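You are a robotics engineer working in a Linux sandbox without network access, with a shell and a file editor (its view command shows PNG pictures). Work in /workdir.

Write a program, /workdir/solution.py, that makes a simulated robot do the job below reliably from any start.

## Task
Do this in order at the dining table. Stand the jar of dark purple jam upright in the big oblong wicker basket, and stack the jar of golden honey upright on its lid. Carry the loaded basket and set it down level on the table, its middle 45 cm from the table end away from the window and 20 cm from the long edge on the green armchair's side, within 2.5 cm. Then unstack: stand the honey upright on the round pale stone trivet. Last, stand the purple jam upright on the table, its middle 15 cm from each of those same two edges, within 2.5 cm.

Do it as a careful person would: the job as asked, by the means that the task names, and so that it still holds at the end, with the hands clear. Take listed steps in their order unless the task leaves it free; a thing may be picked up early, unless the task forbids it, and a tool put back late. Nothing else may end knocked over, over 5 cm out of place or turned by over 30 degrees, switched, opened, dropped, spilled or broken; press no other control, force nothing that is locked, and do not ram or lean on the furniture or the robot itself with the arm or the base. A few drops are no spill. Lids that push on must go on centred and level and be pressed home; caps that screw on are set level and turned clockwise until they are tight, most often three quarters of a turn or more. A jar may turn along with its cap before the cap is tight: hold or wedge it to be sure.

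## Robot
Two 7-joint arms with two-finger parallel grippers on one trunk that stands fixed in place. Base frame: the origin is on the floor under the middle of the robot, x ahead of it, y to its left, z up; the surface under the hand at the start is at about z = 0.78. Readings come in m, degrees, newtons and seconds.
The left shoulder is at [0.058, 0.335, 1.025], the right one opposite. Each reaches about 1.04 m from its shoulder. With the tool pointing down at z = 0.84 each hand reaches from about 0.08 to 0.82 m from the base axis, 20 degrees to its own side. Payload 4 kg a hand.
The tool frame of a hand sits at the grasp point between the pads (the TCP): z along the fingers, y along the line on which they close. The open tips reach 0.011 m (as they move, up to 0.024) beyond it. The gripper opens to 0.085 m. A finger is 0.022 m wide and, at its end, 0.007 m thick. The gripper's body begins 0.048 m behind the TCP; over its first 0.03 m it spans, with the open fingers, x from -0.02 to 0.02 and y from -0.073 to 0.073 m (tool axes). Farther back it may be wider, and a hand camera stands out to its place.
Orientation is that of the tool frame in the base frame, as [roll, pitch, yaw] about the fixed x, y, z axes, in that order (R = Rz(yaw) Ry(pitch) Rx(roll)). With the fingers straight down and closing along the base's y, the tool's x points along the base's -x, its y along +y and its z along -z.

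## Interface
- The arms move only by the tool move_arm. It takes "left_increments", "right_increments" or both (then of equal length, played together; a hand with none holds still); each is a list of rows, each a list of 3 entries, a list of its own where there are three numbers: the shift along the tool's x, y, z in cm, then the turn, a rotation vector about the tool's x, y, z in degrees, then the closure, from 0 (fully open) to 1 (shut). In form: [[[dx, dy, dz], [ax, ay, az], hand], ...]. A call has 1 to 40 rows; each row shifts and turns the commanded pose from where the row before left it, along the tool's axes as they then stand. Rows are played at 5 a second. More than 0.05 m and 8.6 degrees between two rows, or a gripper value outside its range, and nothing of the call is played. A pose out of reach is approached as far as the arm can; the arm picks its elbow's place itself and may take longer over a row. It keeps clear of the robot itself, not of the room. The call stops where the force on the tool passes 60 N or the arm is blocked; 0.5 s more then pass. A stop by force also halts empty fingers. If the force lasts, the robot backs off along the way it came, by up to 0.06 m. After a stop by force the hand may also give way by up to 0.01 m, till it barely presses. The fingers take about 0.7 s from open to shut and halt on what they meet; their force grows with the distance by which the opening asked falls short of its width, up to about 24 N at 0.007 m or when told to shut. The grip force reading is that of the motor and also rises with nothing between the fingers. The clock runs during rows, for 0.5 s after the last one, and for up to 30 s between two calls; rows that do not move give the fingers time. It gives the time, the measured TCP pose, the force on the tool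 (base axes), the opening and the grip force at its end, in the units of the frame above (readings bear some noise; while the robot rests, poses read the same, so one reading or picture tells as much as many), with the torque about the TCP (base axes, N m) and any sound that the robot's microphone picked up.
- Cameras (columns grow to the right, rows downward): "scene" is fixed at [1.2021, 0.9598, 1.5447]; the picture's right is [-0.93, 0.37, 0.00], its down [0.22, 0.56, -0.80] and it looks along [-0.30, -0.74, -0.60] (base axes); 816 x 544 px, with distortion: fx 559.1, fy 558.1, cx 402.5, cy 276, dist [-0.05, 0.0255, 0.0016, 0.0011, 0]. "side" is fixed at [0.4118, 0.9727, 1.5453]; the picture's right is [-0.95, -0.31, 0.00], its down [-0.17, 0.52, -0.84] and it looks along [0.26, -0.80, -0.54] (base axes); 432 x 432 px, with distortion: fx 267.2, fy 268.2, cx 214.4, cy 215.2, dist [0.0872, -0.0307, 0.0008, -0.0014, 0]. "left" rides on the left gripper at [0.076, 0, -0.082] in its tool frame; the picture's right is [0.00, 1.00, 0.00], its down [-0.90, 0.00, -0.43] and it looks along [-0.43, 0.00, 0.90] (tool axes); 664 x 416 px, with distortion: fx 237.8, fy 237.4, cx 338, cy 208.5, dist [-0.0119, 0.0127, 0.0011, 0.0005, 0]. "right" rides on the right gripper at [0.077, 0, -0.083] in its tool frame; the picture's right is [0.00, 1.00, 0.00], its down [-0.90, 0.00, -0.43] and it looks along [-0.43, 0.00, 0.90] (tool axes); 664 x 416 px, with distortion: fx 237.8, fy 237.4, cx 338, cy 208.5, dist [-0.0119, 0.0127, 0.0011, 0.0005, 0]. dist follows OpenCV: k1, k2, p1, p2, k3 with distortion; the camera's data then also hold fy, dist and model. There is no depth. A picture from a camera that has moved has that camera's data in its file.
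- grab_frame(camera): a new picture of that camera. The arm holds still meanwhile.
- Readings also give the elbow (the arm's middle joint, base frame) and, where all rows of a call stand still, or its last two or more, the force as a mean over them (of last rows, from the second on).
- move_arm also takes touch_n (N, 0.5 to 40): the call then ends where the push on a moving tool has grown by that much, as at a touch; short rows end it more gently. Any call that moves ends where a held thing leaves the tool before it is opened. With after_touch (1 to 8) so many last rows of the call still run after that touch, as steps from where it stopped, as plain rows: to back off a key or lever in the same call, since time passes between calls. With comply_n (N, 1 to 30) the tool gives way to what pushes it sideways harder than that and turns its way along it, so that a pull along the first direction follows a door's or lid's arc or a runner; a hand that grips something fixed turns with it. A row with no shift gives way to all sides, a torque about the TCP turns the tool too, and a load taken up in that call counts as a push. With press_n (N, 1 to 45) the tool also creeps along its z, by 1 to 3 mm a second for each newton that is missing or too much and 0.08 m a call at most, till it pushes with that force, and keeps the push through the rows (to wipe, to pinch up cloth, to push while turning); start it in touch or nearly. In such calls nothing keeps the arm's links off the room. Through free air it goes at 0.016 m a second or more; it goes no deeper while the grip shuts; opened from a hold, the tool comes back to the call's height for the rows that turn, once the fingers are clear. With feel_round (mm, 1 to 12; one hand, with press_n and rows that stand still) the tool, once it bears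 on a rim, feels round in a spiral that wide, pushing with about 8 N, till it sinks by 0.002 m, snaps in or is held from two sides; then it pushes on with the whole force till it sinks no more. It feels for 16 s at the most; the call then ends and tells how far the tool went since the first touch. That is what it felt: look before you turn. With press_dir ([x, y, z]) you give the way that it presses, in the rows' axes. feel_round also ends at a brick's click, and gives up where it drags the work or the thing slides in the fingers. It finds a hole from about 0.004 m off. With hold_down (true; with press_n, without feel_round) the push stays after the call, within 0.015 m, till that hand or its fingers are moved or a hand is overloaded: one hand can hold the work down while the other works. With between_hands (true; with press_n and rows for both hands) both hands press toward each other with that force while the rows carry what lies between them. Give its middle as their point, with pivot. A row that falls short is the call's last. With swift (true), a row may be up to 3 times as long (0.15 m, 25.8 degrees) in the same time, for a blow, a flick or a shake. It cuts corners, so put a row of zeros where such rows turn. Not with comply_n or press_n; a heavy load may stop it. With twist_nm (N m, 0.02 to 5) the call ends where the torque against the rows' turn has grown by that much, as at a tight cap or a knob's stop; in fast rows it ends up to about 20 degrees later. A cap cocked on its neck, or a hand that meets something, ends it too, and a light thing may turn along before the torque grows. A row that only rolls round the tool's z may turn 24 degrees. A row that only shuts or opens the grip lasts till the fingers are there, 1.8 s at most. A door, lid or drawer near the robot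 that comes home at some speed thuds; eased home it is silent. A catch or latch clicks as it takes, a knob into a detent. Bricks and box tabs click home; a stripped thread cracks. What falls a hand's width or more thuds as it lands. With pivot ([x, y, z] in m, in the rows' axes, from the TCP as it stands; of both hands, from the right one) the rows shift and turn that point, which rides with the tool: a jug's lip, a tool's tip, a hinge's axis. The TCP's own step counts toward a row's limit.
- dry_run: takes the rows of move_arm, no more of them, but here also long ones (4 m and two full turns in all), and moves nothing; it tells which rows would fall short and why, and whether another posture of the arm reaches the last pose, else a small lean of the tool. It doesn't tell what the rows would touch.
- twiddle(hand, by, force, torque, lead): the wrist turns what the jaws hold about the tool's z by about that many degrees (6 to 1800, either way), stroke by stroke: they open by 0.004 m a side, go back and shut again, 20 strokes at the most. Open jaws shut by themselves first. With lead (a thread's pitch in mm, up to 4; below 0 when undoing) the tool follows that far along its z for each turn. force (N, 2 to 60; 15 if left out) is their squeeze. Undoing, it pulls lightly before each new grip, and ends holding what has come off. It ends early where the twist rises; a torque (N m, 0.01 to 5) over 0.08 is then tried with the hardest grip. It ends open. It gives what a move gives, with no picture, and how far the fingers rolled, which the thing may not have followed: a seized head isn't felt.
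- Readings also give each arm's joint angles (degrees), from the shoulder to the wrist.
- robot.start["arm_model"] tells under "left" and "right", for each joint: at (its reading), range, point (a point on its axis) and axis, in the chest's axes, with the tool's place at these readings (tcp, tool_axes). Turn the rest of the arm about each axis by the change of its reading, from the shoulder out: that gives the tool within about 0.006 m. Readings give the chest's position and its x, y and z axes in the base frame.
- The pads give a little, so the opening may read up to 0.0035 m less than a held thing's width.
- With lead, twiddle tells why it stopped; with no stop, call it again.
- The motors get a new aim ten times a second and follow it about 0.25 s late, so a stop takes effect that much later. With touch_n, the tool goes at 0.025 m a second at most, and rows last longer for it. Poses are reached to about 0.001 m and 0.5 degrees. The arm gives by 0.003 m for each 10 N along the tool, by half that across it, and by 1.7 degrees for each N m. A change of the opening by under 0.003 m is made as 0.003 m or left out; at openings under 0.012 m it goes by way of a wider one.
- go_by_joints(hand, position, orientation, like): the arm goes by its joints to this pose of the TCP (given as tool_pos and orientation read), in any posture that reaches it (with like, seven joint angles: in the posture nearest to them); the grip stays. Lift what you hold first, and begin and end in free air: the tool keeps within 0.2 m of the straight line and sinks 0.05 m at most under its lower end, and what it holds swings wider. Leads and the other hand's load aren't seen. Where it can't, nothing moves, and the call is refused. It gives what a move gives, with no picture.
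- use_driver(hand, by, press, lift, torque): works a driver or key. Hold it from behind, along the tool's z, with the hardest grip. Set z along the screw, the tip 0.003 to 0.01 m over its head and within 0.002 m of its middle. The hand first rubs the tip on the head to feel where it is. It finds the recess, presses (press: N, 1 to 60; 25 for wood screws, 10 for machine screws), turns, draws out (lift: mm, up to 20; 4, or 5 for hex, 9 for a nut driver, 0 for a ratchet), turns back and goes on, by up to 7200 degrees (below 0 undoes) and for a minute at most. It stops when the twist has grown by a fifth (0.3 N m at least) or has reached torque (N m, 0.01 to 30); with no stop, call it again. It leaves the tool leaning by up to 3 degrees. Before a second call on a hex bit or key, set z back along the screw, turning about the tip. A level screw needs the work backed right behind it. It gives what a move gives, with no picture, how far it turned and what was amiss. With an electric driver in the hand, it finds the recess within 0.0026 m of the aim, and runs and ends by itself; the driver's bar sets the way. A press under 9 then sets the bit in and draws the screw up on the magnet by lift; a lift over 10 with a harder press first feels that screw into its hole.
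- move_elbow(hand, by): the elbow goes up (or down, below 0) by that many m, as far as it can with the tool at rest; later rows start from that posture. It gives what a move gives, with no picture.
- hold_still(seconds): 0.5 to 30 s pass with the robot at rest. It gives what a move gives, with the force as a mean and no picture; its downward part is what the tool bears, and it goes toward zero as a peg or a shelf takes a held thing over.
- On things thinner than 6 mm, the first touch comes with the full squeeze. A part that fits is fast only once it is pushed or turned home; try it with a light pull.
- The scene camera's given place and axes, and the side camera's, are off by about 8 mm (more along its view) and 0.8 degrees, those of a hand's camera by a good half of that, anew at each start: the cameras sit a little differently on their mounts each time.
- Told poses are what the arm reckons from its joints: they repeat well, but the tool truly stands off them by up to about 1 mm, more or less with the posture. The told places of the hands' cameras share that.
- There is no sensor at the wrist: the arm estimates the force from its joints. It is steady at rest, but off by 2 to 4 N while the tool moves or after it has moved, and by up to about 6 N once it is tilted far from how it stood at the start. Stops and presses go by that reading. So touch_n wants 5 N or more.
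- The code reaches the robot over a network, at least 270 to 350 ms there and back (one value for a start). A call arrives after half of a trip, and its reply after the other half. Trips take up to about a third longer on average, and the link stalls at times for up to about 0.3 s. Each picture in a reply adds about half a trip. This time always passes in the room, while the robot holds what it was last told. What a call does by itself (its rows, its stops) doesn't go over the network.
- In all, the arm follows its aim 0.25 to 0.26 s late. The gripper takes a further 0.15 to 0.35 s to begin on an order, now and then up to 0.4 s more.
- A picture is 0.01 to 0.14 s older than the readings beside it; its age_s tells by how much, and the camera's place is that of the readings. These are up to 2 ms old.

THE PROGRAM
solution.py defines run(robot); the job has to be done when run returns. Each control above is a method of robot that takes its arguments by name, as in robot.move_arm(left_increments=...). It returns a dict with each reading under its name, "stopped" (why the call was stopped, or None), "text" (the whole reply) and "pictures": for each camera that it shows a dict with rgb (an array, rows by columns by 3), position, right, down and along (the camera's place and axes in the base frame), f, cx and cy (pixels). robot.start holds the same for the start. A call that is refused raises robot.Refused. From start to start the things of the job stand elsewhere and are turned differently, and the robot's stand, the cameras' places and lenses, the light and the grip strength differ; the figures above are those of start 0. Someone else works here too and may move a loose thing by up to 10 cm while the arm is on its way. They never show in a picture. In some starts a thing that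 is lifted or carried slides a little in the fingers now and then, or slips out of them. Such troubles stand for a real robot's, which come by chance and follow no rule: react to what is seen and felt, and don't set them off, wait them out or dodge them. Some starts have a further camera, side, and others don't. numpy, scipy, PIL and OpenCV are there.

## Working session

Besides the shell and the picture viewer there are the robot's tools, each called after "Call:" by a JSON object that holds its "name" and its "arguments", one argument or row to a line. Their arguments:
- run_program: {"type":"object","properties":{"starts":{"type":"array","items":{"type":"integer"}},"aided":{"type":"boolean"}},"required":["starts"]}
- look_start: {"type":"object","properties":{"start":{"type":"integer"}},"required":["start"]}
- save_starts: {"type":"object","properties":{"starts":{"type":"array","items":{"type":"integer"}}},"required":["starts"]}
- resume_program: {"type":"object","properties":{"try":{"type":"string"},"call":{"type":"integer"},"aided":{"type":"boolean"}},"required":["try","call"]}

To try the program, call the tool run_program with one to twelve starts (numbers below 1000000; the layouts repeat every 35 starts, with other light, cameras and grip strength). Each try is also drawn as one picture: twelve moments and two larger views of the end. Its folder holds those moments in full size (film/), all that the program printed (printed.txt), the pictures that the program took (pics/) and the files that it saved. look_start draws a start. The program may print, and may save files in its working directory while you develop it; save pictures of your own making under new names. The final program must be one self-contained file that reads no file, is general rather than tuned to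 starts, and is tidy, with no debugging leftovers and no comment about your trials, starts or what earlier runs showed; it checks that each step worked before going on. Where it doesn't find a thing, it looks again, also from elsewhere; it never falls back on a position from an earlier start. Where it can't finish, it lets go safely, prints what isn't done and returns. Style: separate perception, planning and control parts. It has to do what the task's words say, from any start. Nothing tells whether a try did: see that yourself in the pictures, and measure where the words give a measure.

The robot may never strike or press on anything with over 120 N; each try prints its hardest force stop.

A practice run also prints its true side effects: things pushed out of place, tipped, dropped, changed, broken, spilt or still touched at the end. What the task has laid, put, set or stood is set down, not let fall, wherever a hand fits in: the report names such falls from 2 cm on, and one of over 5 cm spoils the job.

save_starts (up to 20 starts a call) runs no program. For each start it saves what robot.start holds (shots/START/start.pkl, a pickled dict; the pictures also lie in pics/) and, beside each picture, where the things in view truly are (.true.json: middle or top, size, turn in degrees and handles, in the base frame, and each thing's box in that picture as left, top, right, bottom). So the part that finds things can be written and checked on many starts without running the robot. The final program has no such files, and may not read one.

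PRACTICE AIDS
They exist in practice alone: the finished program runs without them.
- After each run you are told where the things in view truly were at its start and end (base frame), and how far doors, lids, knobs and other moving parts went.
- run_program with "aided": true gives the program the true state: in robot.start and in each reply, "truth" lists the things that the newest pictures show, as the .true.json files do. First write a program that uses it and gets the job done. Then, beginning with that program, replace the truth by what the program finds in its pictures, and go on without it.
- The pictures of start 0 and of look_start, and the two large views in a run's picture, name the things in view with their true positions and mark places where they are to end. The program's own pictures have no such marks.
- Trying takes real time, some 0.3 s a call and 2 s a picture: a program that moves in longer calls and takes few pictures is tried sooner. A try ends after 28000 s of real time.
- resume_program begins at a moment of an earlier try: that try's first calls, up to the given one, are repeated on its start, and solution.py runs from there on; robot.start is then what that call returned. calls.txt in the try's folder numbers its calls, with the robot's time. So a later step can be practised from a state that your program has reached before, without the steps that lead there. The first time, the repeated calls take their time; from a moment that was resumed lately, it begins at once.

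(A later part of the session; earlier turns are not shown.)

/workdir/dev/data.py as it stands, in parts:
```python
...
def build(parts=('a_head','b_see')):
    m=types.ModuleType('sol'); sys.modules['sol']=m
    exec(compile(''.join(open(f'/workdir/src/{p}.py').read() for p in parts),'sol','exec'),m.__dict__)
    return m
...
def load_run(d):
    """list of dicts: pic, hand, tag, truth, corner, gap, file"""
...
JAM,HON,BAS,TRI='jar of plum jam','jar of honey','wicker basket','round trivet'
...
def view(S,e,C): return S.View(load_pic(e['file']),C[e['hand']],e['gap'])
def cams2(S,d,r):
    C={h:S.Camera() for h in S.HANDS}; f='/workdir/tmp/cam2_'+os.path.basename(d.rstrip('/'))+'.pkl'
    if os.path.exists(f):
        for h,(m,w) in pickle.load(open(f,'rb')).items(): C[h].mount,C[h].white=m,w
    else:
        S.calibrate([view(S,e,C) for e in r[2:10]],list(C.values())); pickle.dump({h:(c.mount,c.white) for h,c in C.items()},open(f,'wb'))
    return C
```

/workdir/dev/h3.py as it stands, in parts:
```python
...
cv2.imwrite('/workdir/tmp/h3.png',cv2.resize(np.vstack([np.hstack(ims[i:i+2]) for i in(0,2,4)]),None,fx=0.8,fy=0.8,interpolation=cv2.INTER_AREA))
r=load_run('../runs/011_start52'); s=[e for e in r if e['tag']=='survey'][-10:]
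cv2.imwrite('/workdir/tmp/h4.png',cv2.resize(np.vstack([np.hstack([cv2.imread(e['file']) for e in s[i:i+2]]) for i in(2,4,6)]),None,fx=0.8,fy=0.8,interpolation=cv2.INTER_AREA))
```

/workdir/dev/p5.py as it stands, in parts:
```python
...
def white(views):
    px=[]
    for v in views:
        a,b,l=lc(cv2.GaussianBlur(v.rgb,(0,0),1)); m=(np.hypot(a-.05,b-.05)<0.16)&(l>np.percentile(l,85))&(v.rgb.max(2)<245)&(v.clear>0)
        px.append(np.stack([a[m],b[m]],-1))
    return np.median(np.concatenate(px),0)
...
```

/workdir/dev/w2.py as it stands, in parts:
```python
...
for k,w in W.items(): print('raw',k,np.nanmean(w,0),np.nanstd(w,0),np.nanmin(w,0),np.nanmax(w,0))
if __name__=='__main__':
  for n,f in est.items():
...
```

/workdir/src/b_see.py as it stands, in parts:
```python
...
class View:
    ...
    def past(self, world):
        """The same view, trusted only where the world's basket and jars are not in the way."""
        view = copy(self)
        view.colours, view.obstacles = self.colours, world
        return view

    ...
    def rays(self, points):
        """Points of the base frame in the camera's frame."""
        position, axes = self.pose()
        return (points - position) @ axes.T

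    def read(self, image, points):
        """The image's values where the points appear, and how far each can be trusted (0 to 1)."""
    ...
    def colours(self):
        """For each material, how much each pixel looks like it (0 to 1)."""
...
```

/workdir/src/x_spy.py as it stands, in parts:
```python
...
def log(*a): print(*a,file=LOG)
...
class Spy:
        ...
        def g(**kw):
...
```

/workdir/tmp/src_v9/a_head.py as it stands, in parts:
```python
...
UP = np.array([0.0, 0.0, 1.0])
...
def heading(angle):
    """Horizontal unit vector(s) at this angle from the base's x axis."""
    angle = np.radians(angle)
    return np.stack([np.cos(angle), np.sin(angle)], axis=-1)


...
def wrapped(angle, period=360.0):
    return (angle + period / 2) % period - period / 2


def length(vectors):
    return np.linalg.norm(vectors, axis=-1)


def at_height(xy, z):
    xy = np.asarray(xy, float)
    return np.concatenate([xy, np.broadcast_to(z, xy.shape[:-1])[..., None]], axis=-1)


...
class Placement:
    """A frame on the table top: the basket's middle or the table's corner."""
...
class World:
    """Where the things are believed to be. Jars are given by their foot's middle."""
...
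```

Call:
{"name": "run_program", "arguments": {
  "starts": [116,117,118,119,120,121,122,123,124,125,126,127],
  "aided": true
}}

```text
start 116: the program ran to its end; ended at 370 s after 149 calls; force stops 0; side effects: preserve tipped; preserve was dropped, not set down; jar of honey was let fall 16 cm into its place; picture: runs/014_start116/film.png
truly, at the start (base frame, m): jar of plum jam middle [0.503, 0.225, 0.827], turned -81.0 degrees; wicker basket top [0.426, -0.142, 0.788], turned 180.0 degrees; jar of honey middle [0.481, 0.077, 0.827], turned -6.0 degrees; wicker basket middle [0.426, -0.142, 0.845], turned 180.0 degrees; dining table top [0.85, 0.18, 0.78], turned 180.0 degrees; round trivet middle [0.894, 0.047, 0.79], turned 114.0 degrees; remote control power key middle [0.47, -0.34, 0.801], slid to -0.0 (shut 0.0, open 0.003); remote control middle [0.4, -0.34, 0.789], turned -90.0 degrees
truly, at the end (base frame, m): jar of plum jam middle [0.631, 0.156, 0.835], turned -92.0 degrees; wicker basket top [0.632, 0.156, 0.788], turned -143.0 degrees; jar of honey middle [0.705, -0.001, 0.814], turned 38.0 degrees; wicker basket middle [0.632, 0.156, 0.845], turned -143.0 degrees; dining table top [0.85, 0.18, 0.78], turned 180.0 degrees; round trivet middle [0.894, 0.047, 0.79], turned 114.0 degrees; remote control power key middle [0.47, -0.34, 0.801], slid to -0.0 (shut 0.0, open 0.003); remote control middle [0.4, -0.34, 0.789], turned -90.0 degrees
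truly, parts that move: remote control power key slides from 0 (shut) to 3 (open) mm: -0 at the start, -0 to -0 on the way, -0 at the end
  jars {}
  jars {}
test drop at step 3 0.5
Setback: test drop
SURVEY FAILED 6 the second jar is not in sight
SURVEY FAILED 8 the second jar is not in sight
SURVEY FAILED 10 the second jar is not in sight
  jars {'honey': [0.705, -0.001, 0.814, 38.0, 91]}
real time 609 cpu 59 robot time 368.5
toppled

start 117: the program ran to its end; ended at 403 s after 174 calls; force stops 0; side effects: preserve tipped; preserve was dropped, not set down; jar of plum jam was let fall 17 cm into its place; picture: runs/014_start117/film.png
truly, at the start (base frame, m): jar of plum jam middle [0.448, 0.108, 0.827], turned 145.0 degrees; wicker basket top [0.339, -0.132, 0.788], turned 180.0 degrees; jar of honey middle [0.805, 0.19, 0.827], turned 113.0 degrees; wicker basket middle [0.339, -0.132, 0.845], turned 180.0 degrees; dining table top [0.85, 0.18, 0.78], turned 180.0 degrees; round trivet middle [0.798, 0.016, 0.79], turned -178.0 degrees; remote control power key middle [0.47, -0.34, 0.801], slid to -0.0 (shut 0.0, open 0.003); remote control middle [0.4, -0.34, 0.789], turned -90.0 degrees
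truly, at the end (base frame, m): jar of plum jam middle [0.405, 0.233, 0.814], turned -127.0 degrees; wicker basket top [0.63, 0.161, 0.788], turned -135.0 degrees; jar of honey middle [0.798, 0.014, 0.846], turned 129.0 degrees; wicker basket middle [0.63, 0.161, 0.845], turned -135.0 degrees; dining table top [0.85, 0.18, 0.78], turned 180.0 degrees; round trivet middle [0.798, 0.016, 0.79], turned -178.0 degrees; remote control power key middle [0.47, -0.34, 0.801], slid to -0.0 (shut 0.0, open 0.003); remote control middle [0.4, -0.34, 0.789], turned -90.0 degrees
truly, parts that move: remote control power key slides from 0 (shut) to 3 (open) mm: -0 at the start, -0 to -0 on the way, -0 at the end
  jars {}
  jars {}
test drop at step 4 0.46
Setback: test drop
SURVEY FAILED 6 the second jar is not in sight
SURVEY FAILED 8 the second jar is not in sight
SURVEY FAILED 10 the second jar is not in sight
  jars {'jam': [0.405, 0.233, 0.814, -127.0, 91]}
real time 650 cpu 52 robot time 401.9
toppled

start 118: the program ran to its end; ended at 458 s after 180 calls; force stops 0; side effects: preserve tipped; preserve was dropped, not set down; jar of honey was let fall 17 cm into its place; picture: runs/014_start118/film.png
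truly, at the start (base frame, m): jar of plum jam middle [0.426, 0.283, 0.827], turned 160.0 degrees; wicker basket top [0.371, 0.005, 0.788], turned 180.0 degrees; jar of honey middle [0.792, 0.11, 0.827], turned 66.0 degrees; wicker basket middle [0.371, 0.005, 0.845], turned 180.0 degrees; dining table top [0.85, 0.18, 0.78], turned 180.0 degrees; round trivet middle [0.9, -0.05, 0.79], turned 180.0 degrees; remote control power key middle [0.47, -0.34, 0.801], slid to -0.0 (shut 0.0, open 0.003); remote control middle [0.4, -0.34, 0.789], turned -90.0 degrees
truly, at the end (base frame, m): jar of plum jam middle [0.632, 0.161, 0.835], turned 124.0 degrees; wicker basket top [0.634, 0.163, 0.788], turned -180.0 degrees; jar of honey middle [0.721, -0.086, 0.814], turned -84.0 degrees; wicker basket middle [0.634, 0.163, 0.845], turned -180.0 degrees; dining table top [0.85, 0.18, 0.78], turned 180.0 degrees; round trivet middle [0.9, -0.05, 0.79], turned 180.0 degrees; remote control power key middle [0.47, -0.34, 0.801], slid to -0.0 (shut 0.0, open 0.003); remote control middle [0.4, -0.34, 0.789], turned -90.0 degrees
truly, parts that move: remote control power key slides from 0 (shut) to 3 (open) mm: -0 at the start, -0 to -0 on the way, -0 at the end
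  jars {}
  jars {}
test drop at step 3 0.62
Setback: test drop
  jars {}
test drop at step 3 0.36
Setback: test drop
SURVEY FAILED 6 the second jar is not in sight
SURVEY FAILED 8 the second jar is not in sight
SURVEY FAILED 10 the second jar is not in sight
  jars {'honey': [0.721, -0.086, 0.814, -84.0, 91]}
real time 727 cpu 59 robot time 457.1
toppled

start 119: the program ran to its end; ended at 889 s after 359 calls; force stops 0; side effects: preserve tipped; preserve was dropped, not set down; picture: runs/014_start119/film.png
truly, at the start (base frame, m): jar of plum jam middle [0.496, 0.24, 0.827], turned -96.0 degrees; wicker basket top [0.494, -0.181, 0.788], turned 180.0 degrees; jar of honey middle [0.687, 0.244, 0.827], turned -133.0 degrees; wicker basket middle [0.494, -0.181, 0.845], turned 180.0 degrees; dining table top [0.9, 0.13, 0.78], turned 180.0 degrees; round trivet middle [0.948, 0.047, 0.79], turned -35.0 degrees; remote control power key middle [0.52, -0.39, 0.801], slid to -0.0 (shut 0.0, open 0.003); remote control middle [0.45, -0.39, 0.789], turned -90.0 degrees
truly, at the end (base frame, m): jar of plum jam middle [0.645, 0.126, 0.835], turned -57.0 degrees; wicker basket top [0.682, 0.109, 0.788], turned -91.0 degrees; jar of honey middle [1.144, 0.13, 0.814], turned 90.0 degrees; wicker basket middle [0.682, 0.109, 0.845], turned -91.0 degrees; dining table top [0.9, 0.13, 0.78], turned 180.0 degrees; round trivet middle [0.948, 0.047, 0.79], turned -35.0 degrees
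truly, parts that move: remote control power key slides from 0 (shut) to 3 (open) mm: -0 at the start, -0 to -0 on the way, -0 at the end
  jars {}
Setback: the honey has slid in the fingers and needs a new hold
  jars {}
  jars {}
test drop at step 3 0.33
Setback: test drop
  jars {}
  jars {}
test drop at step 3 0.57
Setback: test drop
  jars {}
Setback: stopped in row 9 (left hand): the held thing left the tool; the commanded pose is now the measured one
  jars {}
test drop at step 3 0.41
Setback: test drop
  jars {}
test drop at step 3 0.54
Setback: test drop
SURVEY FAILED 6 the second jar is not in sight
SURVEY FAILED 8 the second jar is not in sight
SURVEY FAILED 10 the second jar is not in sight
  jars {'honey': [1.144, 0.13, 0.814, 90.0, 91]}
real time 1401 cpu 100 robot time 887.7
toppled

start 120: the program ran to its end; ended at 418 s after 173 calls; force stops 0; side effects: preserve tipped; preserve was dropped, not set down; jar of plum jam was let fall 16 cm into its place; picture: runs/014_start120/film.png
truly, at the start (base frame, m): jar of plum jam middle [0.481, 0.116, 0.827], turned 27.0 degrees; wicker basket top [0.59, -0.085, 0.788], turned 180.0 degrees; jar of honey middle [0.628, 0.221, 0.827], turned 42.0 degrees; wicker basket middle [0.59, -0.085, 0.845], turned 180.0 degrees; dining table top [0.85, 0.23, 0.78], turned 180.0 degrees; round trivet middle [0.9, 0.0, 0.79], turned 180.0 degrees; remote control middle [0.4, -0.29, 0.789], turned -90.0 degrees; remote control power key middle [0.47, -0.29, 0.801], slid to -0.0 (shut 0.0, open 0.003)
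truly, at the end (base frame, m): jar of plum jam middle [0.34, 0.285, 0.814], turned 12.0 degrees; wicker basket top [0.631, 0.208, 0.788], turned 180.0 degrees; jar of honey middle [0.886, -0.006, 0.846], turned -3.0 degrees; wicker basket middle [0.631, 0.208, 0.845], turned 180.0 degrees; dining table top [0.85, 0.23, 0.78], turned 180.0 degrees; round trivet middle [0.9, 0.0, 0.79], turned 180.0 degrees; remote control power key middle [0.47, -0.29, 0.801], slid to -0.0 (shut 0.0, open 0.003); remote control middle [0.4, -0.29, 0.789], turned -90.0 degrees
truly, parts that move: remote control power key slides from 0 (shut) to 3 (open) mm: -0 at the start, -0 to -0 on the way, -0 at the end
  jars {}
  jars {}
test drop at step 4 0.55
Setback: test drop
SURVEY FAILED 6 the second jar is not in sight
SURVEY FAILED 8 the second jar is not in sight
SURVEY FAILED 10 the second jar is not in sight
  jars {'jam': [0.34, 0.285, 0.814, 12.0, 91]}
real time 677 cpu 55 robot time 416.4
toppled

start 121: the program ran to its end; ended at 378 s after 150 calls; force stops 0; side effects: preserve tipped; preserve was dropped, not set down; jar of honey was let fall 16 cm into its place; picture: runs/014_start121/film.png
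truly, at the start (base frame, m): jar of plum jam middle [0.348, 0.058, 0.827], turned -51.0 degrees; wicker basket top [0.573, -0.128, 0.788], turned 180.0 degrees; jar of honey middle [0.618, 0.164, 0.827], turned 47.0 degrees; wicker basket middle [0.573, -0.128, 0.845], turned 180.0 degrees; dining table top [0.85, 0.18, 0.78], turned 180.0 degrees; round trivet middle [0.902, 0.042, 0.79], turned -127.0 degrees
truly, at the end (base frame, m): jar of plum jam middle [0.632, 0.162, 0.835], turned -33.0 degrees; wicker basket top [0.631, 0.161, 0.788], turned -150.0 degrees; jar of honey middle [0.788, -0.047, 0.814], turned 94.0 degrees; wicker basket middle [0.631, 0.161, 0.845], turned -150.0 degrees; dining table top [0.85, 0.18, 0.78], turned 180.0 degrees; round trivet middle [0.902, 0.042, 0.79], turned -127.0 degrees; remote control power key middle [0.47, -0.34, 0.801], slid to -0.0 (shut 0.0, open 0.003); remote control middle [0.4, -0.34, 0.789], turned -90.0 degrees
truly, parts that move: remote control power key slides from 0 (shut) to 3 (open) mm: -0 at the start, -0 to -0 on the way, -0 at the end
  jars {}
  jars {}
test drop at step 3 0.68
Setback: test drop
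SURVEY FAILED 6 the second jar is not in sight
SURVEY FAILED 8 the second jar is not in sight
SURVEY FAILED 10 the second jar is not in sight
  jars {'honey': [0.788, -0.047, 0.814, 94.0, 91]}
real time 603 cpu 58 robot time 376.6
toppled

start 122: the program ran to its end; ended at 142 s after 51 calls; force stops 0; side effects: preserve tipped; preserve was dropped, not set down; jar of plum jam was let fall 7 cm into its place; picture: runs/014_start122/film.png
truly, at the start (base frame, m): jar of plum jam middle [0.679, 0.312, 0.827], turned 70.0 degrees; wicker basket top [0.49, -0.111, 0.788], turned 180.0 degrees; jar of honey middle [0.77, 0.167, 0.827], turned 129.0 degrees; wicker basket middle [0.49, -0.111, 0.845], turned 180.0 degrees; dining table top [0.85, 0.18, 0.78], turned 180.0 degrees; round trivet middle [0.9, -0.05, 0.79], turned 180.0 degrees; remote control middle [0.4, -0.34, 0.789], turned -90.0 degrees; remote control power key middle [0.47, -0.34, 0.801], slid to -0.0 (shut 0.0, open 0.003)
truly, at the end (base frame, m): jar of plum jam middle [0.761, 0.282, 0.814], turned 69.0 degrees; wicker basket top [0.49, -0.111, 0.788], turned 180.0 degrees; jar of honey middle [0.77, 0.167, 0.827], turned 129.0 degrees; wicker basket middle [0.49, -0.111, 0.845], turned 180.0 degrees; dining table top [0.85, 0.18, 0.78], turned 180.0 degrees; round trivet middle [0.9, -0.05, 0.79], turned 180.0 degrees; remote control power key middle [0.47, -0.34, 0.801], slid to -0.0 (shut 0.0, open 0.003); remote control middle [0.4, -0.34, 0.789], turned -90.0 degrees
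truly, parts that move: remote control power key slides from 0 (shut) to 3 (open) mm: -0 at the start, -0 to -0 on the way, -0 at the end
  jars {}
Setback: stopped in row 11 (left hand): the held thing left the tool; the commanded pose is now the measured one
SURVEY FAILED 6 the second jar is not in sight
SURVEY FAILED 8 the second jar is not in sight
SURVEY FAILED 10 the second jar is not in sight
  jars {'jam': [0.761, 0.282, 0.814, 69.0, 91]}
real time 229 cpu 34 robot time 141.4
toppled

start 123: the program ran to its end; ended at 409 s after 174 calls; force stops 0; side effects: preserve tipped; preserve was dropped, not set down; jar of plum jam was let fall 15 cm into its place; picture: runs/014_start123/film.png
truly, at the start (base frame, m): jar of plum jam middle [0.451, 0.272, 0.827], turned -112.0 degrees; wicker basket top [0.46, -0.091, 0.788], turned 180.0 degrees; jar of honey middle [0.562, 0.104, 0.827], turned 38.0 degrees; wicker basket middle [0.46, -0.091, 0.845], turned 180.0 degrees; dining table top [0.9, 0.18, 0.78], turned 180.0 degrees; round trivet middle [0.902, 0.061, 0.79], turned 100.0 degrees
truly, at the end (base frame, m): jar of plum jam middle [0.68, 0.245, 0.822], turned -27.0 degrees; wicker basket top [0.679, 0.162, 0.788], turned -135.0 degrees; jar of honey middle [0.871, 0.028, 0.846], turned 96.0 degrees; wicker basket middle [0.679, 0.162, 0.845], turned -135.0 degrees; dining table top [0.9, 0.18, 0.78], turned 180.0 degrees; round trivet middle [0.902, 0.061, 0.79], turned 100.0 degrees; remote control middle [0.45, -0.34, 0.789], turned -90.0 degrees; remote control power key middle [0.52, -0.34, 0.801], slid to -0.0 (shut 0.0, open 0.003)
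truly, parts that move: remote control power key slides from 0 (shut) to 3 (open) mm: -0 at the start, -0 to -0 on the way, -0 at the end
  jars {}
  jars {}
test drop at step 4 0.18
Setback: test drop
SURVEY FAILED 6 the second jar is not in sight
SURVEY FAILED 8 the second jar is not in sight
SURVEY FAILED 10 the second jar is not in sight
  jars {'jam': [0.68, 0.245, 0.822, -27.0, 91]}
real time 655 cpu 52 robot time 408.0
toppled

start 124: the program ran to its end; ended at 448 s after 185 calls; force stops 0; side effects: preserve tipped; preserve was dropped, not set down; jar of honey was let fall 15 cm into its place; picture: runs/014_start124/film.png
truly, at the start (base frame, m): jar of plum jam middle [0.397, 0.192, 0.827], turned 77.0 degrees; wicker basket top [0.369, -0.02, 0.788], turned 180.0 degrees; jar of honey middle [0.645, 0.156, 0.827], turned -64.0 degrees; wicker basket middle [0.369, -0.02, 0.845], turned 180.0 degrees; dining table top [0.85, 0.18, 0.78], turned 180.0 degrees; round trivet middle [0.845, 0.168, 0.79], turned -156.0 degrees; remote control middle [0.4, -0.34, 0.789], turned -90.0 degrees; remote control power key middle [0.47, -0.34, 0.801], slid to -0.0 (shut 0.0, open 0.003)
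truly, at the end (base frame, m): jar of plum jam middle [0.611, 0.148, 0.835], turned 129.0 degrees; jar of honey middle [0.863, 0.166, 0.833], turned -99.0 degrees; wicker basket middle [0.624, 0.16, 0.845], turned -97.0 degrees; dining table top [0.85, 0.18, 0.78], turned 180.0 degrees; round trivet middle [0.845, 0.168, 0.79], turned -156.0 degrees; remote control middle [0.4, -0.34, 0.789], turned -90.0 degrees
truly, parts that move: remote control power key slides from 0 (shut) to 3 (open) mm: -0 at the start, -0 to -0 on the way, -0 at the end
  jars {}
  jars {}
test drop at step 3 0.35
Setback: test drop
  jars {}
test drop at step 3 0.27
Setback: test drop
SURVEY FAILED 6 the second jar is not in sight
SURVEY FAILED 8 the second jar is not in sight
SURVEY FAILED 10 the second jar is not in sight
  jars {'honey': [0.863, 0.166, 0.833, -99.0, 91]}
real time 703 cpu 56 robot time 446.8
toppled

start 125: the program ran to its end; ended at 437 s after 183 calls; force stops 0; side effects: preserve tipped; preserve was dropped, not set down; jar of honey was let fall 15 cm into its place; picture: runs/014_start125/film.png
truly, at the start (base frame, m): jar of plum jam middle [0.705, 0.069, 0.827], turned 171.0 degrees; wicker basket top [0.388, -0.109, 0.788], turned -180.0 degrees; jar of honey middle [0.69, 0.224, 0.827], turned -5.0 degrees; wicker basket middle [0.388, -0.109, 0.845], turned -180.0 degrees; dining table top [0.9, 0.13, 0.78], turned -180.0 degrees; round trivet middle [0.874, 0.049, 0.79], turned -10.0 degrees; remote control middle [0.45, -0.39, 0.789], turned -90.0 degrees; remote control power key middle [0.52, -0.39, 0.801], slid to -0.0 (shut 0.0, open 0.003)
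truly, at the end (base frame, m): jar of plum jam middle [0.67, 0.111, 0.835], turned -147.0 degrees; wicker basket top [0.671, 0.115, 0.788], turned -112.0 degrees; jar of honey middle [0.836, 0.056, 0.832], turned 70.0 degrees; wicker basket middle [0.671, 0.115, 0.845], turned -112.0 degrees; dining table top [0.9, 0.13, 0.78], turned -180.0 degrees; round trivet middle [0.874, 0.049, 0.79], turned -10.0 degrees
truly, parts that move: remote control power key slides from 0 (shut) to 3 (open) mm: -0 at the start, -0 to -0 on the way, -0 at the end
  jars {}
Setback: stopped in row 8 (left hand): the held thing left the tool; the commanded pose is now the measured one
  jars {}
  jars {}
test drop at step 3 0.36
Setback: test drop
SURVEY FAILED 6 the second jar is not in sight
SURVEY FAILED 8 the second jar is not in sight
SURVEY FAILED 10 the second jar is not in sight
  jars {'honey': [0.836, 0.056, 0.832, 70.0, 91]}
real time 689 cpu 56 robot time 435.5
toppled

start 126: the program ran to its end; ended at 435 s after 184 calls; force stops 0; side effects: preserve tipped; preserve was dropped, not set down; jar of honey was let fall 15 cm into its place; picture: runs/014_start126/film.png
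truly, at the start (base frame, m): jar of plum jam middle [0.332, 0.042, 0.827], turned 8.0 degrees; wicker basket top [0.324, -0.162, 0.788], turned 180.0 degrees; jar of honey middle [0.508, 0.312, 0.827], turned -132.0 degrees; wicker basket middle [0.324, -0.162, 0.845], turned 180.0 degrees; dining table top [0.85, 0.18, 0.78], turned 180.0 degrees; round trivet middle [0.809, 0.084, 0.79], turned -36.0 degrees; remote control middle [0.4, -0.34, 0.789], turned -90.0 degrees
truly, at the end (base frame, m): jar of plum jam middle [0.588, 0.181, 0.835], turned 59.0 degrees; wicker basket top [0.621, 0.167, 0.788], turned -112.0 degrees; jar of honey middle [0.799, 0.064, 0.833], turned -114.0 degrees; wicker basket middle [0.621, 0.167, 0.845], turned -112.0 degrees; dining table top [0.85, 0.18, 0.78], turned 180.0 degrees; round trivet middle [0.809, 0.084, 0.79], turned -36.0 degrees; remote control middle [0.4, -0.34, 0.789], turned -90.0 degrees
truly, parts that move: remote control power key slides from 0 (shut) to 3 (open) mm: -0 at the start, -0 to -0 on the way, -0 at the end
  jars {}
  jars {}
test drop at step 3 0.42
Setback: test drop
  jars {}
test drop at step 3 0.59
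Setback: test drop
SURVEY FAILED 6 the second jar is not in sight
SURVEY FAILED 8 the second jar is not in sight
SURVEY FAILED 10 the second jar is not in sight
  jars {'honey': [0.799, 0.064, 0.833, -114.0, 91]}
real time 704 cpu 58 robot time 434.1
toppled

start 127: the program ran to its end; ended at 417 s after 174 calls; force stops 0; side effects: preserve tipped; preserve was dropped, not set down; jar of plum jam was let fall 16 cm into its place; picture: runs/014_start127/film.png
truly, at the start (base frame, m): jar of plum jam middle [0.609, 0.209, 0.827], turned -56.0 degrees; wicker basket top [0.389, -0.089, 0.788], turned 180.0 degrees; jar of honey middle [0.41, 0.126, 0.827], turned -114.0 degrees; wicker basket middle [0.389, -0.089, 0.845], turned 180.0 degrees; dining table top [0.85, 0.23, 0.78], turned 180.0 degrees; round trivet middle [0.827, 0.076, 0.79], turned -99.0 degrees; remote control middle [0.4, -0.29, 0.789], turned -90.0 degrees; remote control power key middle [0.47, -0.29, 0.801], slid to -0.0 (shut 0.0, open 0.003)
truly, at the end (base frame, m): jar of plum jam middle [0.52, 0.16, 0.822], turned -138.0 degrees; wicker basket top [0.631, 0.21, 0.788], turned -135.0 degrees; jar of honey middle [0.824, 0.076, 0.846], turned -99.0 degrees; wicker basket middle [0.631, 0.21, 0.845], turned -135.0 degrees; dining table top [0.85, 0.23, 0.78], turned 180.0 degrees; round trivet middle [0.827, 0.076, 0.79], turned -99.0 degrees; remote control power key middle [0.47, -0.29, 0.801], slid to -0.0 (shut 0.0, open 0.003); remote control middle [0.4, -0.29, 0.789], turned -90.0 degrees
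truly, parts that move: remote control power key slides from 0 (shut) to 3 (open) mm: -0 at the start, -0 to -0 on the way, -0 at the end
  jars {}
  jars {}
test drop at step 4 0.38
Setback: test drop
SURVEY FAILED 6 the second jar is not in sight
SURVEY FAILED 8 the second jar is not in sight
SURVEY FAILED 10 the second jar is not in sight
  jars {'jam': [0.52, 0.16, 0.822, -138.0, 91]}
real time 684 cpu 55 robot time 415.9
toppled
```

```bash
cd /workdir/dev; cat > l1.py <<'E'
from data import *
S=build(); globals().update({k:v for k,v in S.__dict__.items() if k[0]!='_'})
rows=[]
for d in sys.argv[1:]:
    r=load_run(d); C=cams2(S,d,r); J=JAM if r[-1]['truth'][JAM][4]>60 else HON
    es=[e for e in r if e['truth'].get(J,[0]*5)[4]>60 and e['tag']=='survey'][:10]; print(d[-8:],J,es[-1]['truth'][J],es[-1]['truth'][BAS])
    tiles=[]
    for e in es:
        v=view(S,e,C); p=v.rays(np.array(es[-1]['truth'][J][:3])); px=p[:2]/p[2]*v.focal+v.centre; s=0.08/p[2]*v.focal[0]
        M=np.array([[70/s,0,70-70/s*px[0]],[0,70/s,70-70/s*px[1]]])
        tiles.append(cv2.warpAffine(v.rgb,M,(140,140),flags=cv2.INTER_CUBIC))
    rows.append(np.hstack(tiles+[np.zeros((140,140,3))]*(10-len(tiles))))
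cv2.imwrite('../tmp/l1.png',np.clip(np.vstack(rows)*1.2,0,255)[...,::-1].astype(np.uint8))
E
python l1.py ../runs/014_*; grep -h "held thing left" ../runs/014_*/trace.txt | grep "#" | cut -c1-150
```

```text
start116 jar of honey [0.705, -0.001, 0.814, 38.0, 91] [0.632, 0.156, 0.845, -143.0, 0]
start117 jar of plum jam [0.405, 0.233, 0.814, -127.0, 91] [0.63, 0.161, 0.845, -135.0, 0]
start118 jar of honey [0.721, -0.086, 0.814, -84.0, 91] [0.634, 0.163, 0.845, -180.0, 0]
start119 jar of honey [1.144, 0.13, 0.814, 90.0, 91] [0.682, 0.109, 0.845, -91.0, 0]
start120 jar of plum jam [0.34, 0.285, 0.814, 12.0, 91] [0.631, 0.208, 0.845, 180.0, 0]
start121 jar of honey [0.788, -0.047, 0.814, 94.0, 91] [0.631, 0.161, 0.845, -150.0, 0]
start122 jar of plum jam [0.761, 0.282, 0.814, 69.0, 91] [0.49, -0.111, 0.845, 180.0, 0]
start123 jar of plum jam [0.68, 0.245, 0.822, -27.0, 91] [0.679, 0.162, 0.845, -135.0, 0]
start124 jar of honey [0.863, 0.166, 0.833, -99.0, 91] [0.624, 0.16, 0.845, -97.0, 0]
start125 jar of honey [0.836, 0.056, 0.832, 70.0, 91] [0.671, 0.115, 0.845, -112.0, 0]
start126 jar of honey [0.799, 0.064, 0.833, -114.0, 91] [0.621, 0.167, 0.845, -112.0, 0]
start127 jar of plum jam [0.52, 0.16, 0.822, -138.0, 91] [0.631, 0.21, 0.845, -135.0, 0]
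  #270 647.8 move l n15 t [0.739, 0.1094, 0.9448] [180.0, -45.2, 17.1] F [-2.1, 1.5, 1.9] M [-0.03, -0.12, -0.48] g 0.0545 J [46, 44, 26, 81, 30, 29, 
  #27 70.1 move l n15 t [0.6794, 0.3124, 0.969] [-180.0, -20.2, -2.2] F [1.0, -1.2, 2.9] M [0.22, 0.25, 0.04] g 0.0252 J [1, 32, -1, 81, 1, 47, 0] sto
  #29 74.0 move l n15 t [0.7064, 0.0678, 0.9285] [-179.8, -20.1, -22.3] F [-0.7, -0.3, 1.9] M [0.01, 0.18, 0.06] g 0.0 J [22, 45, -1, 65, 1, 50, 0] st
```

View /workdir/tmp/l1.png

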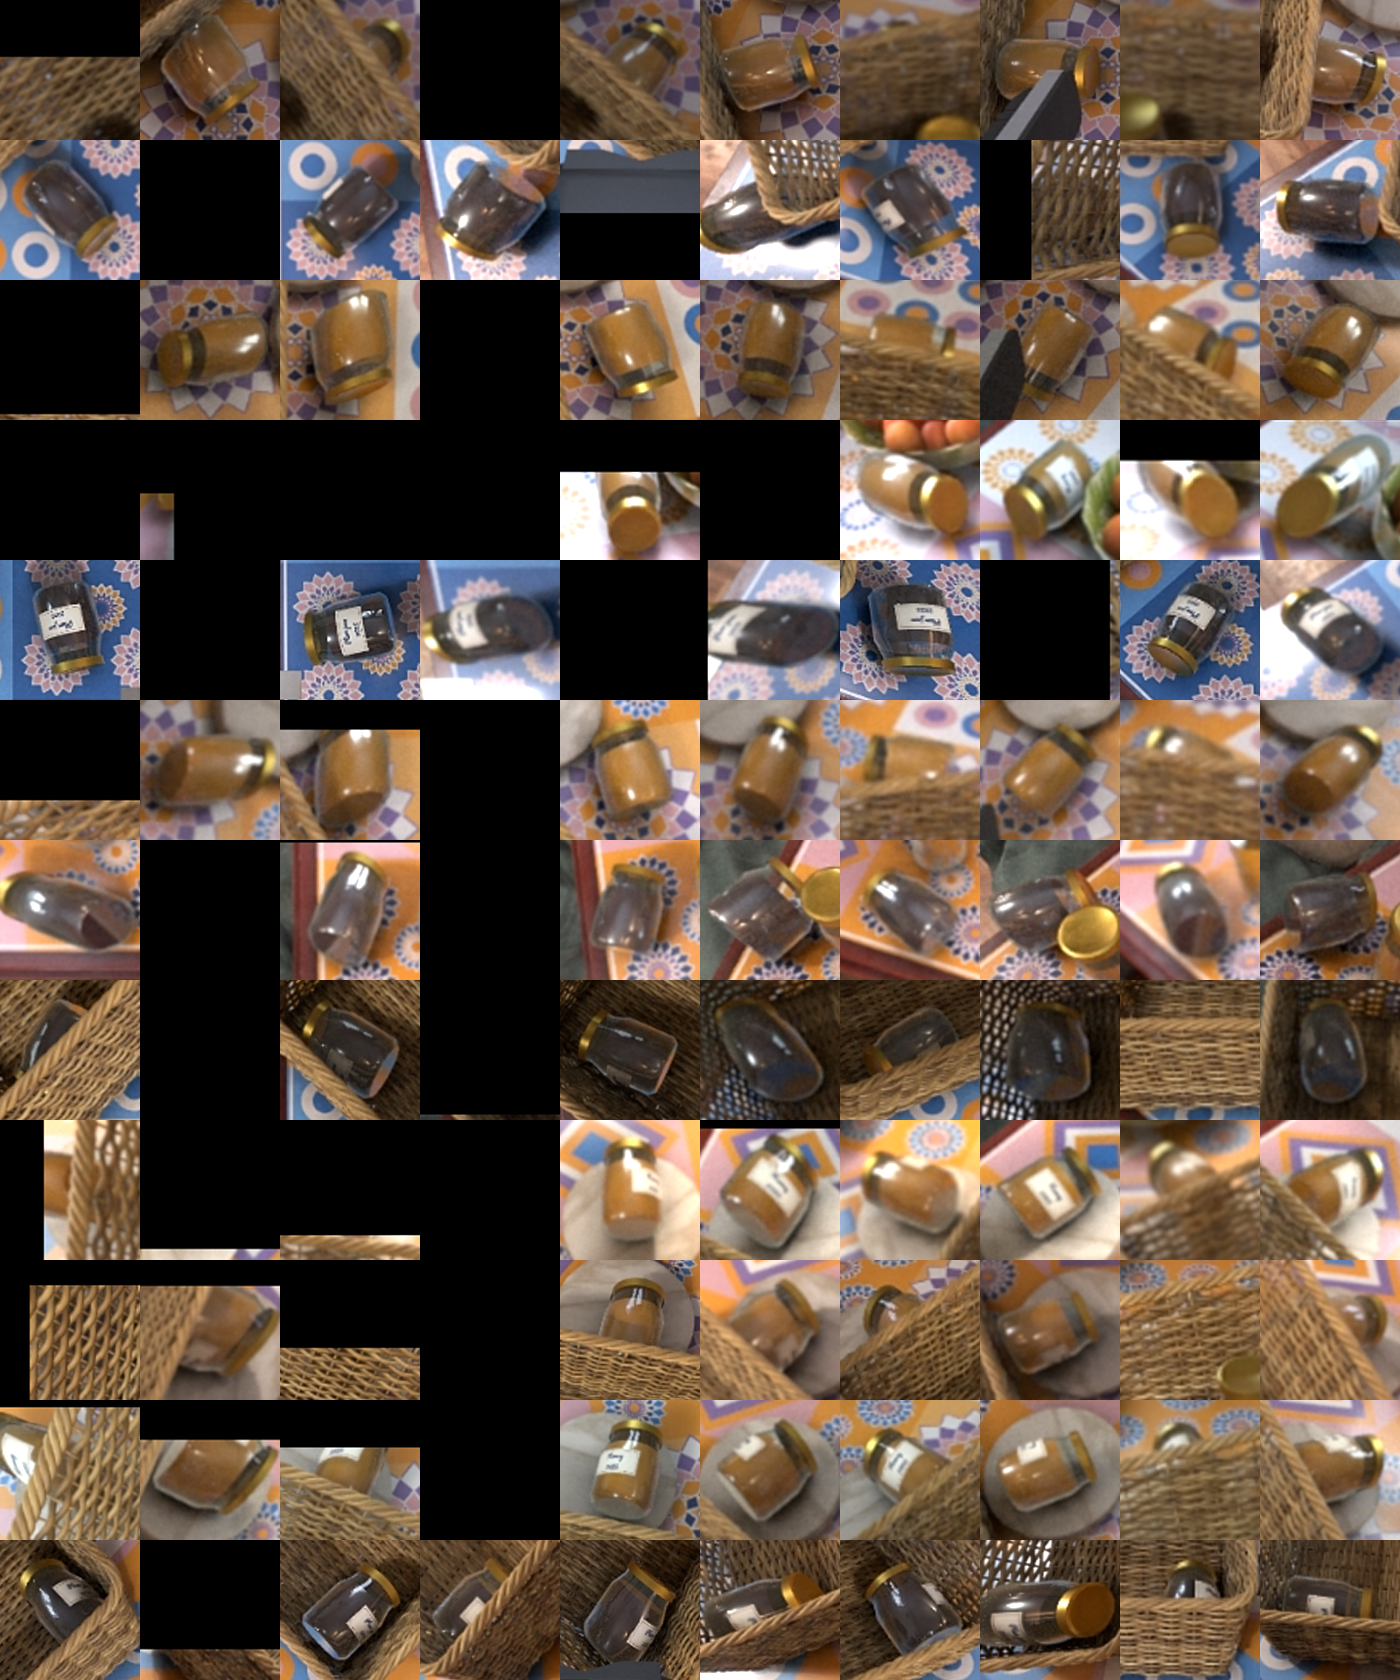

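```bash
cd /workdir/dev; cat > l2.py <<'E'
"""cases of lying jars: views and true places"""
from data import *
CASES=['../runs/013_start115','../runs/011_start52']+sorted(glob.glob('../runs/014_*'))
def case(S,d):
    r=load_run(d); C=cams2(S,d,r); J=JAM if r[-1]['truth'][JAM][4]>60 else HON
    last=max(i for i,e in enumerate(r) if e['tag']!='survey')
    es=r[last+1:last+11]; t=es[-1]['truth']; other=HON if J==JAM else JAM
    w=S.World(S.Placement(np.array(es[-1]['corner']),0.0),S.Placement(np.array(t[BAS][:2]),t[BAS][3]),np.array(t[TRI][:2]),{('jam' if other==JAM else 'honey'):np.array(t[other][:3])-[0,0,.047]})
    return [view(S,e,C) for e in es],w,('jam' if J==JAM else 'honey'),np.array(t[J])
if __name__=='__main__':
    S=build(); globals().update({k:v for k,v in S.__dict__.items() if k[0]!='_'})
    rows=[];H={}
    for d in CASES:
        V,w,name,t=case(S,d); V=[v.past(w) for v in V]
        ax=np.arange(-0.07,0.0701,0.001); an=np.radians(np.arange(-80,81,2.))
        def unroll(yaw):
            a=at_height(heading(yaw),0); s=at_height(heading(yaw+90),0)
            n=np.sin(an)[:,None,None]*s+np.cos(an)[:,None,None]*UP
            p=t[:3]+ax[None,:,None]*a+0.032*n; acc=0;W=0;g=0
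            for v in V:
                to=v.position-p; f=np.clip(np.sum(to*n,-1)/length(to)-0.4,0,1)
                ch=[v.read(v.smooth[...,k],p) for k in range(3)]; wt=ch[0][1]*f
                acc=acc+np.stack([c[0] for c in ch],-1)*wt[...,None]; W=W+wt; g=g+v.read(v.colours['gold'],p)[0]*wt
            return acc/(W[...,None]+1e-6),g/(W+1e-6)
        best=max((t[3]+90,t[3]-90),key=lambda y:unroll(y)[1][:,105:117].mean()); im,g=unroll(best); H[d]=best
        print(d[-8:],name,wrapped(best),g[20:60].mean(0)[95:125:2].round(1))
        rows.append(np.hstack([im,np.repeat(g[...,None],3,-1)*255]))
    pickle.dump(H,open('../tmp/lyaw.pkl','wb'))
    im=np.hstack([np.vstack(rows[:7]),np.vstack(rows[7:])])
    cv2.imwrite('../tmp/l2.png',cv2.resize(np.clip(im*1.2,0,255)[...,::-1].astype(np.uint8),None,fx=2,fy=2))
E
python l2.py
```

```text
start115 jam 150.0 [0.  0.  0.  0.  0.  0.1 0.3 0.5 0.6 0.5 0.3 0.2 0.1 0.1 0. ]
_start52 honey -43.0 [0.  0.  0.  0.  0.  0.1 0.3 0.5 0.8 0.8 0.7 0.5 0.3 0.3 0.1]
start116 honey -52.0 [0.  0.  0.  0.  0.  0.1 0.3 0.4 0.6 0.8 0.6 0.4 0.1 0.  0. ]
start117 jam 143.0 [0.  0.  0.  0.  0.1 0.2 0.3 0.4 0.5 0.5 0.3 0.2 0.1 0.  0. ]
start118 honey -174.0 [0.  0.  0.  0.  0.  0.1 0.3 0.6 0.7 0.8 0.8 0.6 0.4 0.2 0.1]
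start119 honey -180.0 [0.  0.  0.  0.  0.  0.1 0.2 0.3 0.5 0.5 0.5 0.6 0.5 0.5 0.3]
start120 jam 102.0 [0.  0.  0.  0.1 0.2 0.3 0.5 0.6 0.7 0.6 0.4 0.1 0.  0.  0. ]
start121 honey 4.0 [0.  0.  0.  0.1 0.1 0.4 0.7 0.8 0.8 0.7 0.6 0.3 0.1 0.  0. ]
start122 jam -21.0 [0.  0.  0.1 0.1 0.2 0.4 0.6 0.7 0.6 0.5 0.3 0.1 0.  0.  0. ]
start123 jam 63.0 [0.  0.  0.  0.  0.1 0.1 0.4 0.6 0.7 0.7 0.7 0.6 0.4 0.2 0. ]
start124 honey -9.0 [0.  0.  0.1 0.1 0.3 0.6 0.7 0.7 0.6 0.4 0.1 0.  0.  0.  0. ]
start125 honey -20.0 [0.  0.  0.  0.  0.1 0.4 0.7 0.8 0.7 0.4 0.1 0.  0.  0.  0. ]
start126 honey -24.0 [0.  0.  0.  0.1 0.4 0.7 0.7 0.8 0.7 0.5 0.2 0.  0.  0.  0. ]
start127 jam -48.0 [0.  0.  0.  0.1 0.1 0.3 0.6 0.8 0.8 0.8 0.5 0.2 0.2 0.2 0.1]
```

View /workdir/tmp/l2.png

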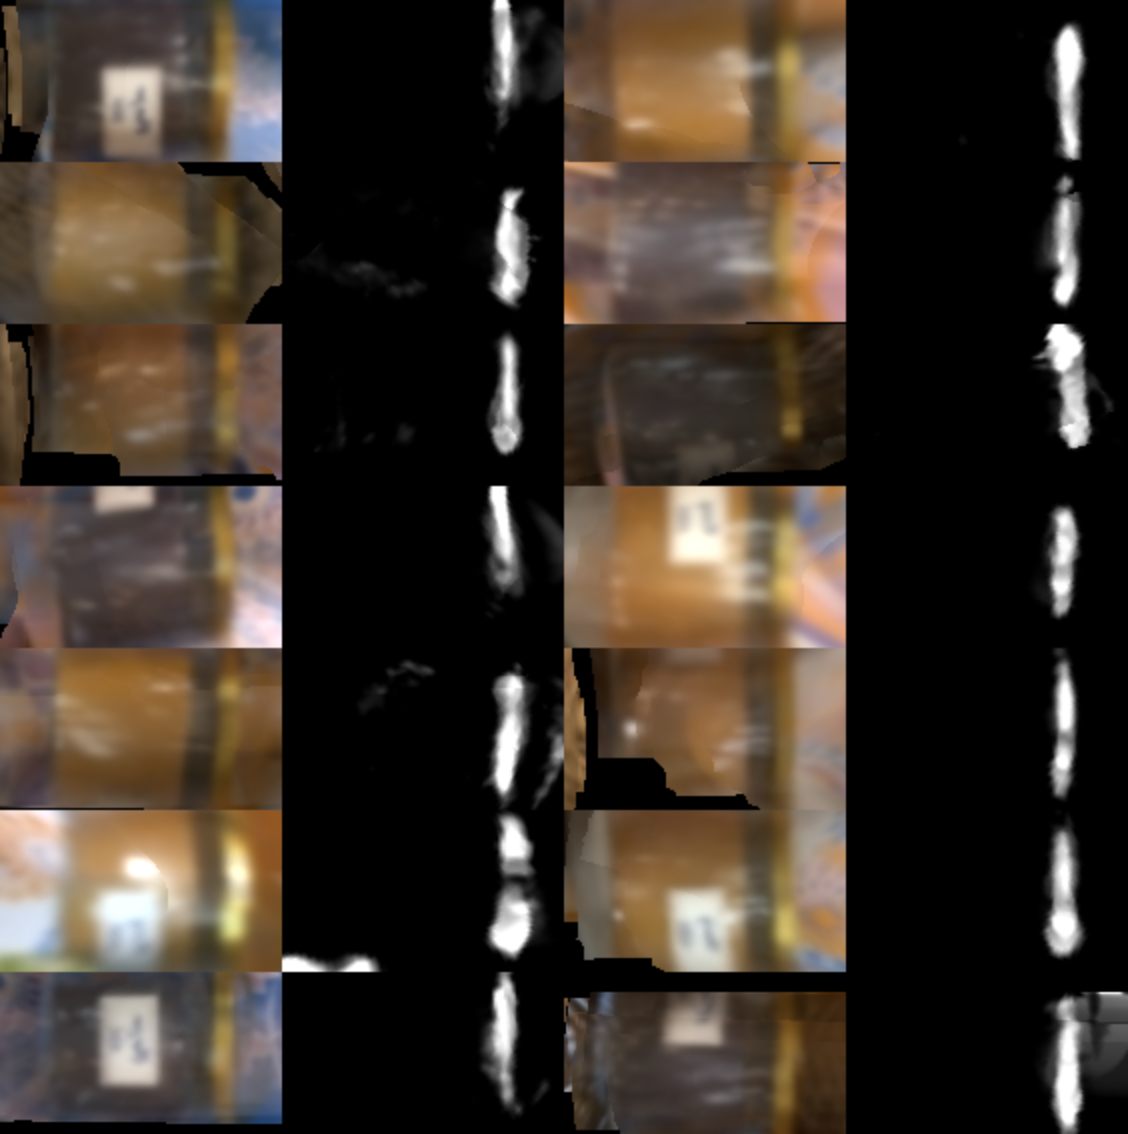

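```bash
cd /workdir/dev; cat > l3.py <<'E'
from l2 import *
S=build(); globals().update({k:v for k,v in S.__dict__.items() if k[0]!='_'})
H=pickle.load(open('../tmp/lyaw.pkl','rb'))
for d in CASES:
    V,w,name,t=case(S,d); V=[v.past(w) for v in V]; an=np.radians(np.arange(-60,61,10.)); out=[]
    for yaw,c in((H[d],t[:3]),(H[d]+180,t[:3]+at_height(0.082*heading(H[d]),0))):
      for axs,r in((np.array([-.035,-.025,-.015,0,.012]),.034),(np.array([.029]),.029)):
        a=at_height(heading(yaw),0); s=at_height(heading(yaw+90),0)
        n=np.sin(an)[:,None,None]*s+np.cos(an)[:,None,None]*UP
        p=c+axs[None,:,None]*a+r*n; vals=[]
        for v in V:
            to=v.position-p; f=np.sum(to*n,-1)/length(to)>0.5
            R=v.smooth[...,0]; sh=np.log((cv2.GaussianBlur(R,(0,0),4)+4)/(R+4))
            ch=[v.read(x,p) for x in(v.hue[...,0]-v.camera.white[0],v.hue[...,1]-v.camera.white[1],R/100,sh)]
            vals.append(np.stack([c[0] for c in ch],-1)[f&(ch[0][1]>.99)])
        vals=np.concatenate(vals); out.append(np.median(vals,0).round(2) if len(vals) else None)
    print(d[-8:],'%-5s'%name,'body',out[0][:3],'wrong',out[2][:3],'| neck',out[1],'wrong',out[3])
E
python l3.py
```

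```text
start115 jam   body [0.09 0.04 0.59] wrong [-0.11 -0.19  1.41] | neck [0.05 0.08 0.54 0.21] wrong [-0.04 -0.08  0.95  0.13]
_start52 honey body [0.24 0.51 1.12] wrong [0.22 0.4  1.08] | neck [0.13 0.33 0.58 0.2 ] wrong [0.22 0.51 0.47 0.29]
start116 honey body [0.23 0.45 0.86] wrong [ 0.13 -0.    1.21] | neck [0.11 0.18 0.62 0.18] wrong [0.14 0.09 0.93 0.01]
start117 jam   body [0.07 0.03 0.63] wrong [ 0.02 -0.04  1.46] | neck [0.05 0.1  0.64 0.16] wrong [ 0.06  0.02  1.5  -0.04]
start118 honey body [0.25 0.53 1.08] wrong [0.26 0.46 1.03] | neck [0.13 0.2  0.51 0.3 ] wrong [0.27 0.51 0.78 0.  ]
start119 honey body [0.14 0.3  1.54] wrong [0.34 0.67 1.08] | neck [0.16 0.36 0.85 0.37] wrong [0.28 0.67 1.22 0.04]
start120 jam   body [0.02 0.04 0.66] wrong [0.13 0.05 0.97] | neck [0.03 0.1  0.54 0.31] wrong [0.09 0.08 0.96 0.04]
start121 honey body [0.25 0.5  1.28] wrong [0.02 0.05 1.43] | neck [0.1  0.22 0.64 0.33] wrong [0.04 0.15 1.34 0.  ]
start122 jam   body [0.03 0.01 0.82] wrong [ 0.18 -0.04  1.66] | neck [0.05 0.16 0.86 0.16] wrong [ 0.18  0.1   1.63 -0.02]
start123 jam   body [0.04 0.07 0.44] wrong [0.2  0.33 0.4 ] | neck [0.03 0.15 0.39 0.11] wrong [0.18 0.39 0.37 0.13]
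start124 honey body [0.2  0.37 1.54] wrong [0.14 0.   1.72] | neck [0.07 0.17 0.84 0.34] wrong [ 0.12 -0.03  1.57 -0.04]
start125 honey body [0.22 0.38 1.06] wrong [0.22 0.1  1.49] | neck [0.1  0.2  0.71 0.23] wrong [ 0.03  0.06  1.49 -0.08]
start126 honey body [0.25 0.46 1.18] wrong [0.18 0.14 1.54] | neck [0.09 0.23 0.65 0.32] wrong [ 0.04  0.06  1.42 -0.03]
start127 jam   body [0.06 0.06 0.58] wrong [0.2  0.38 0.73] | neck [0.08 0.21 0.49 0.22] wrong [0.28 0.52 0.57 0.19]
```

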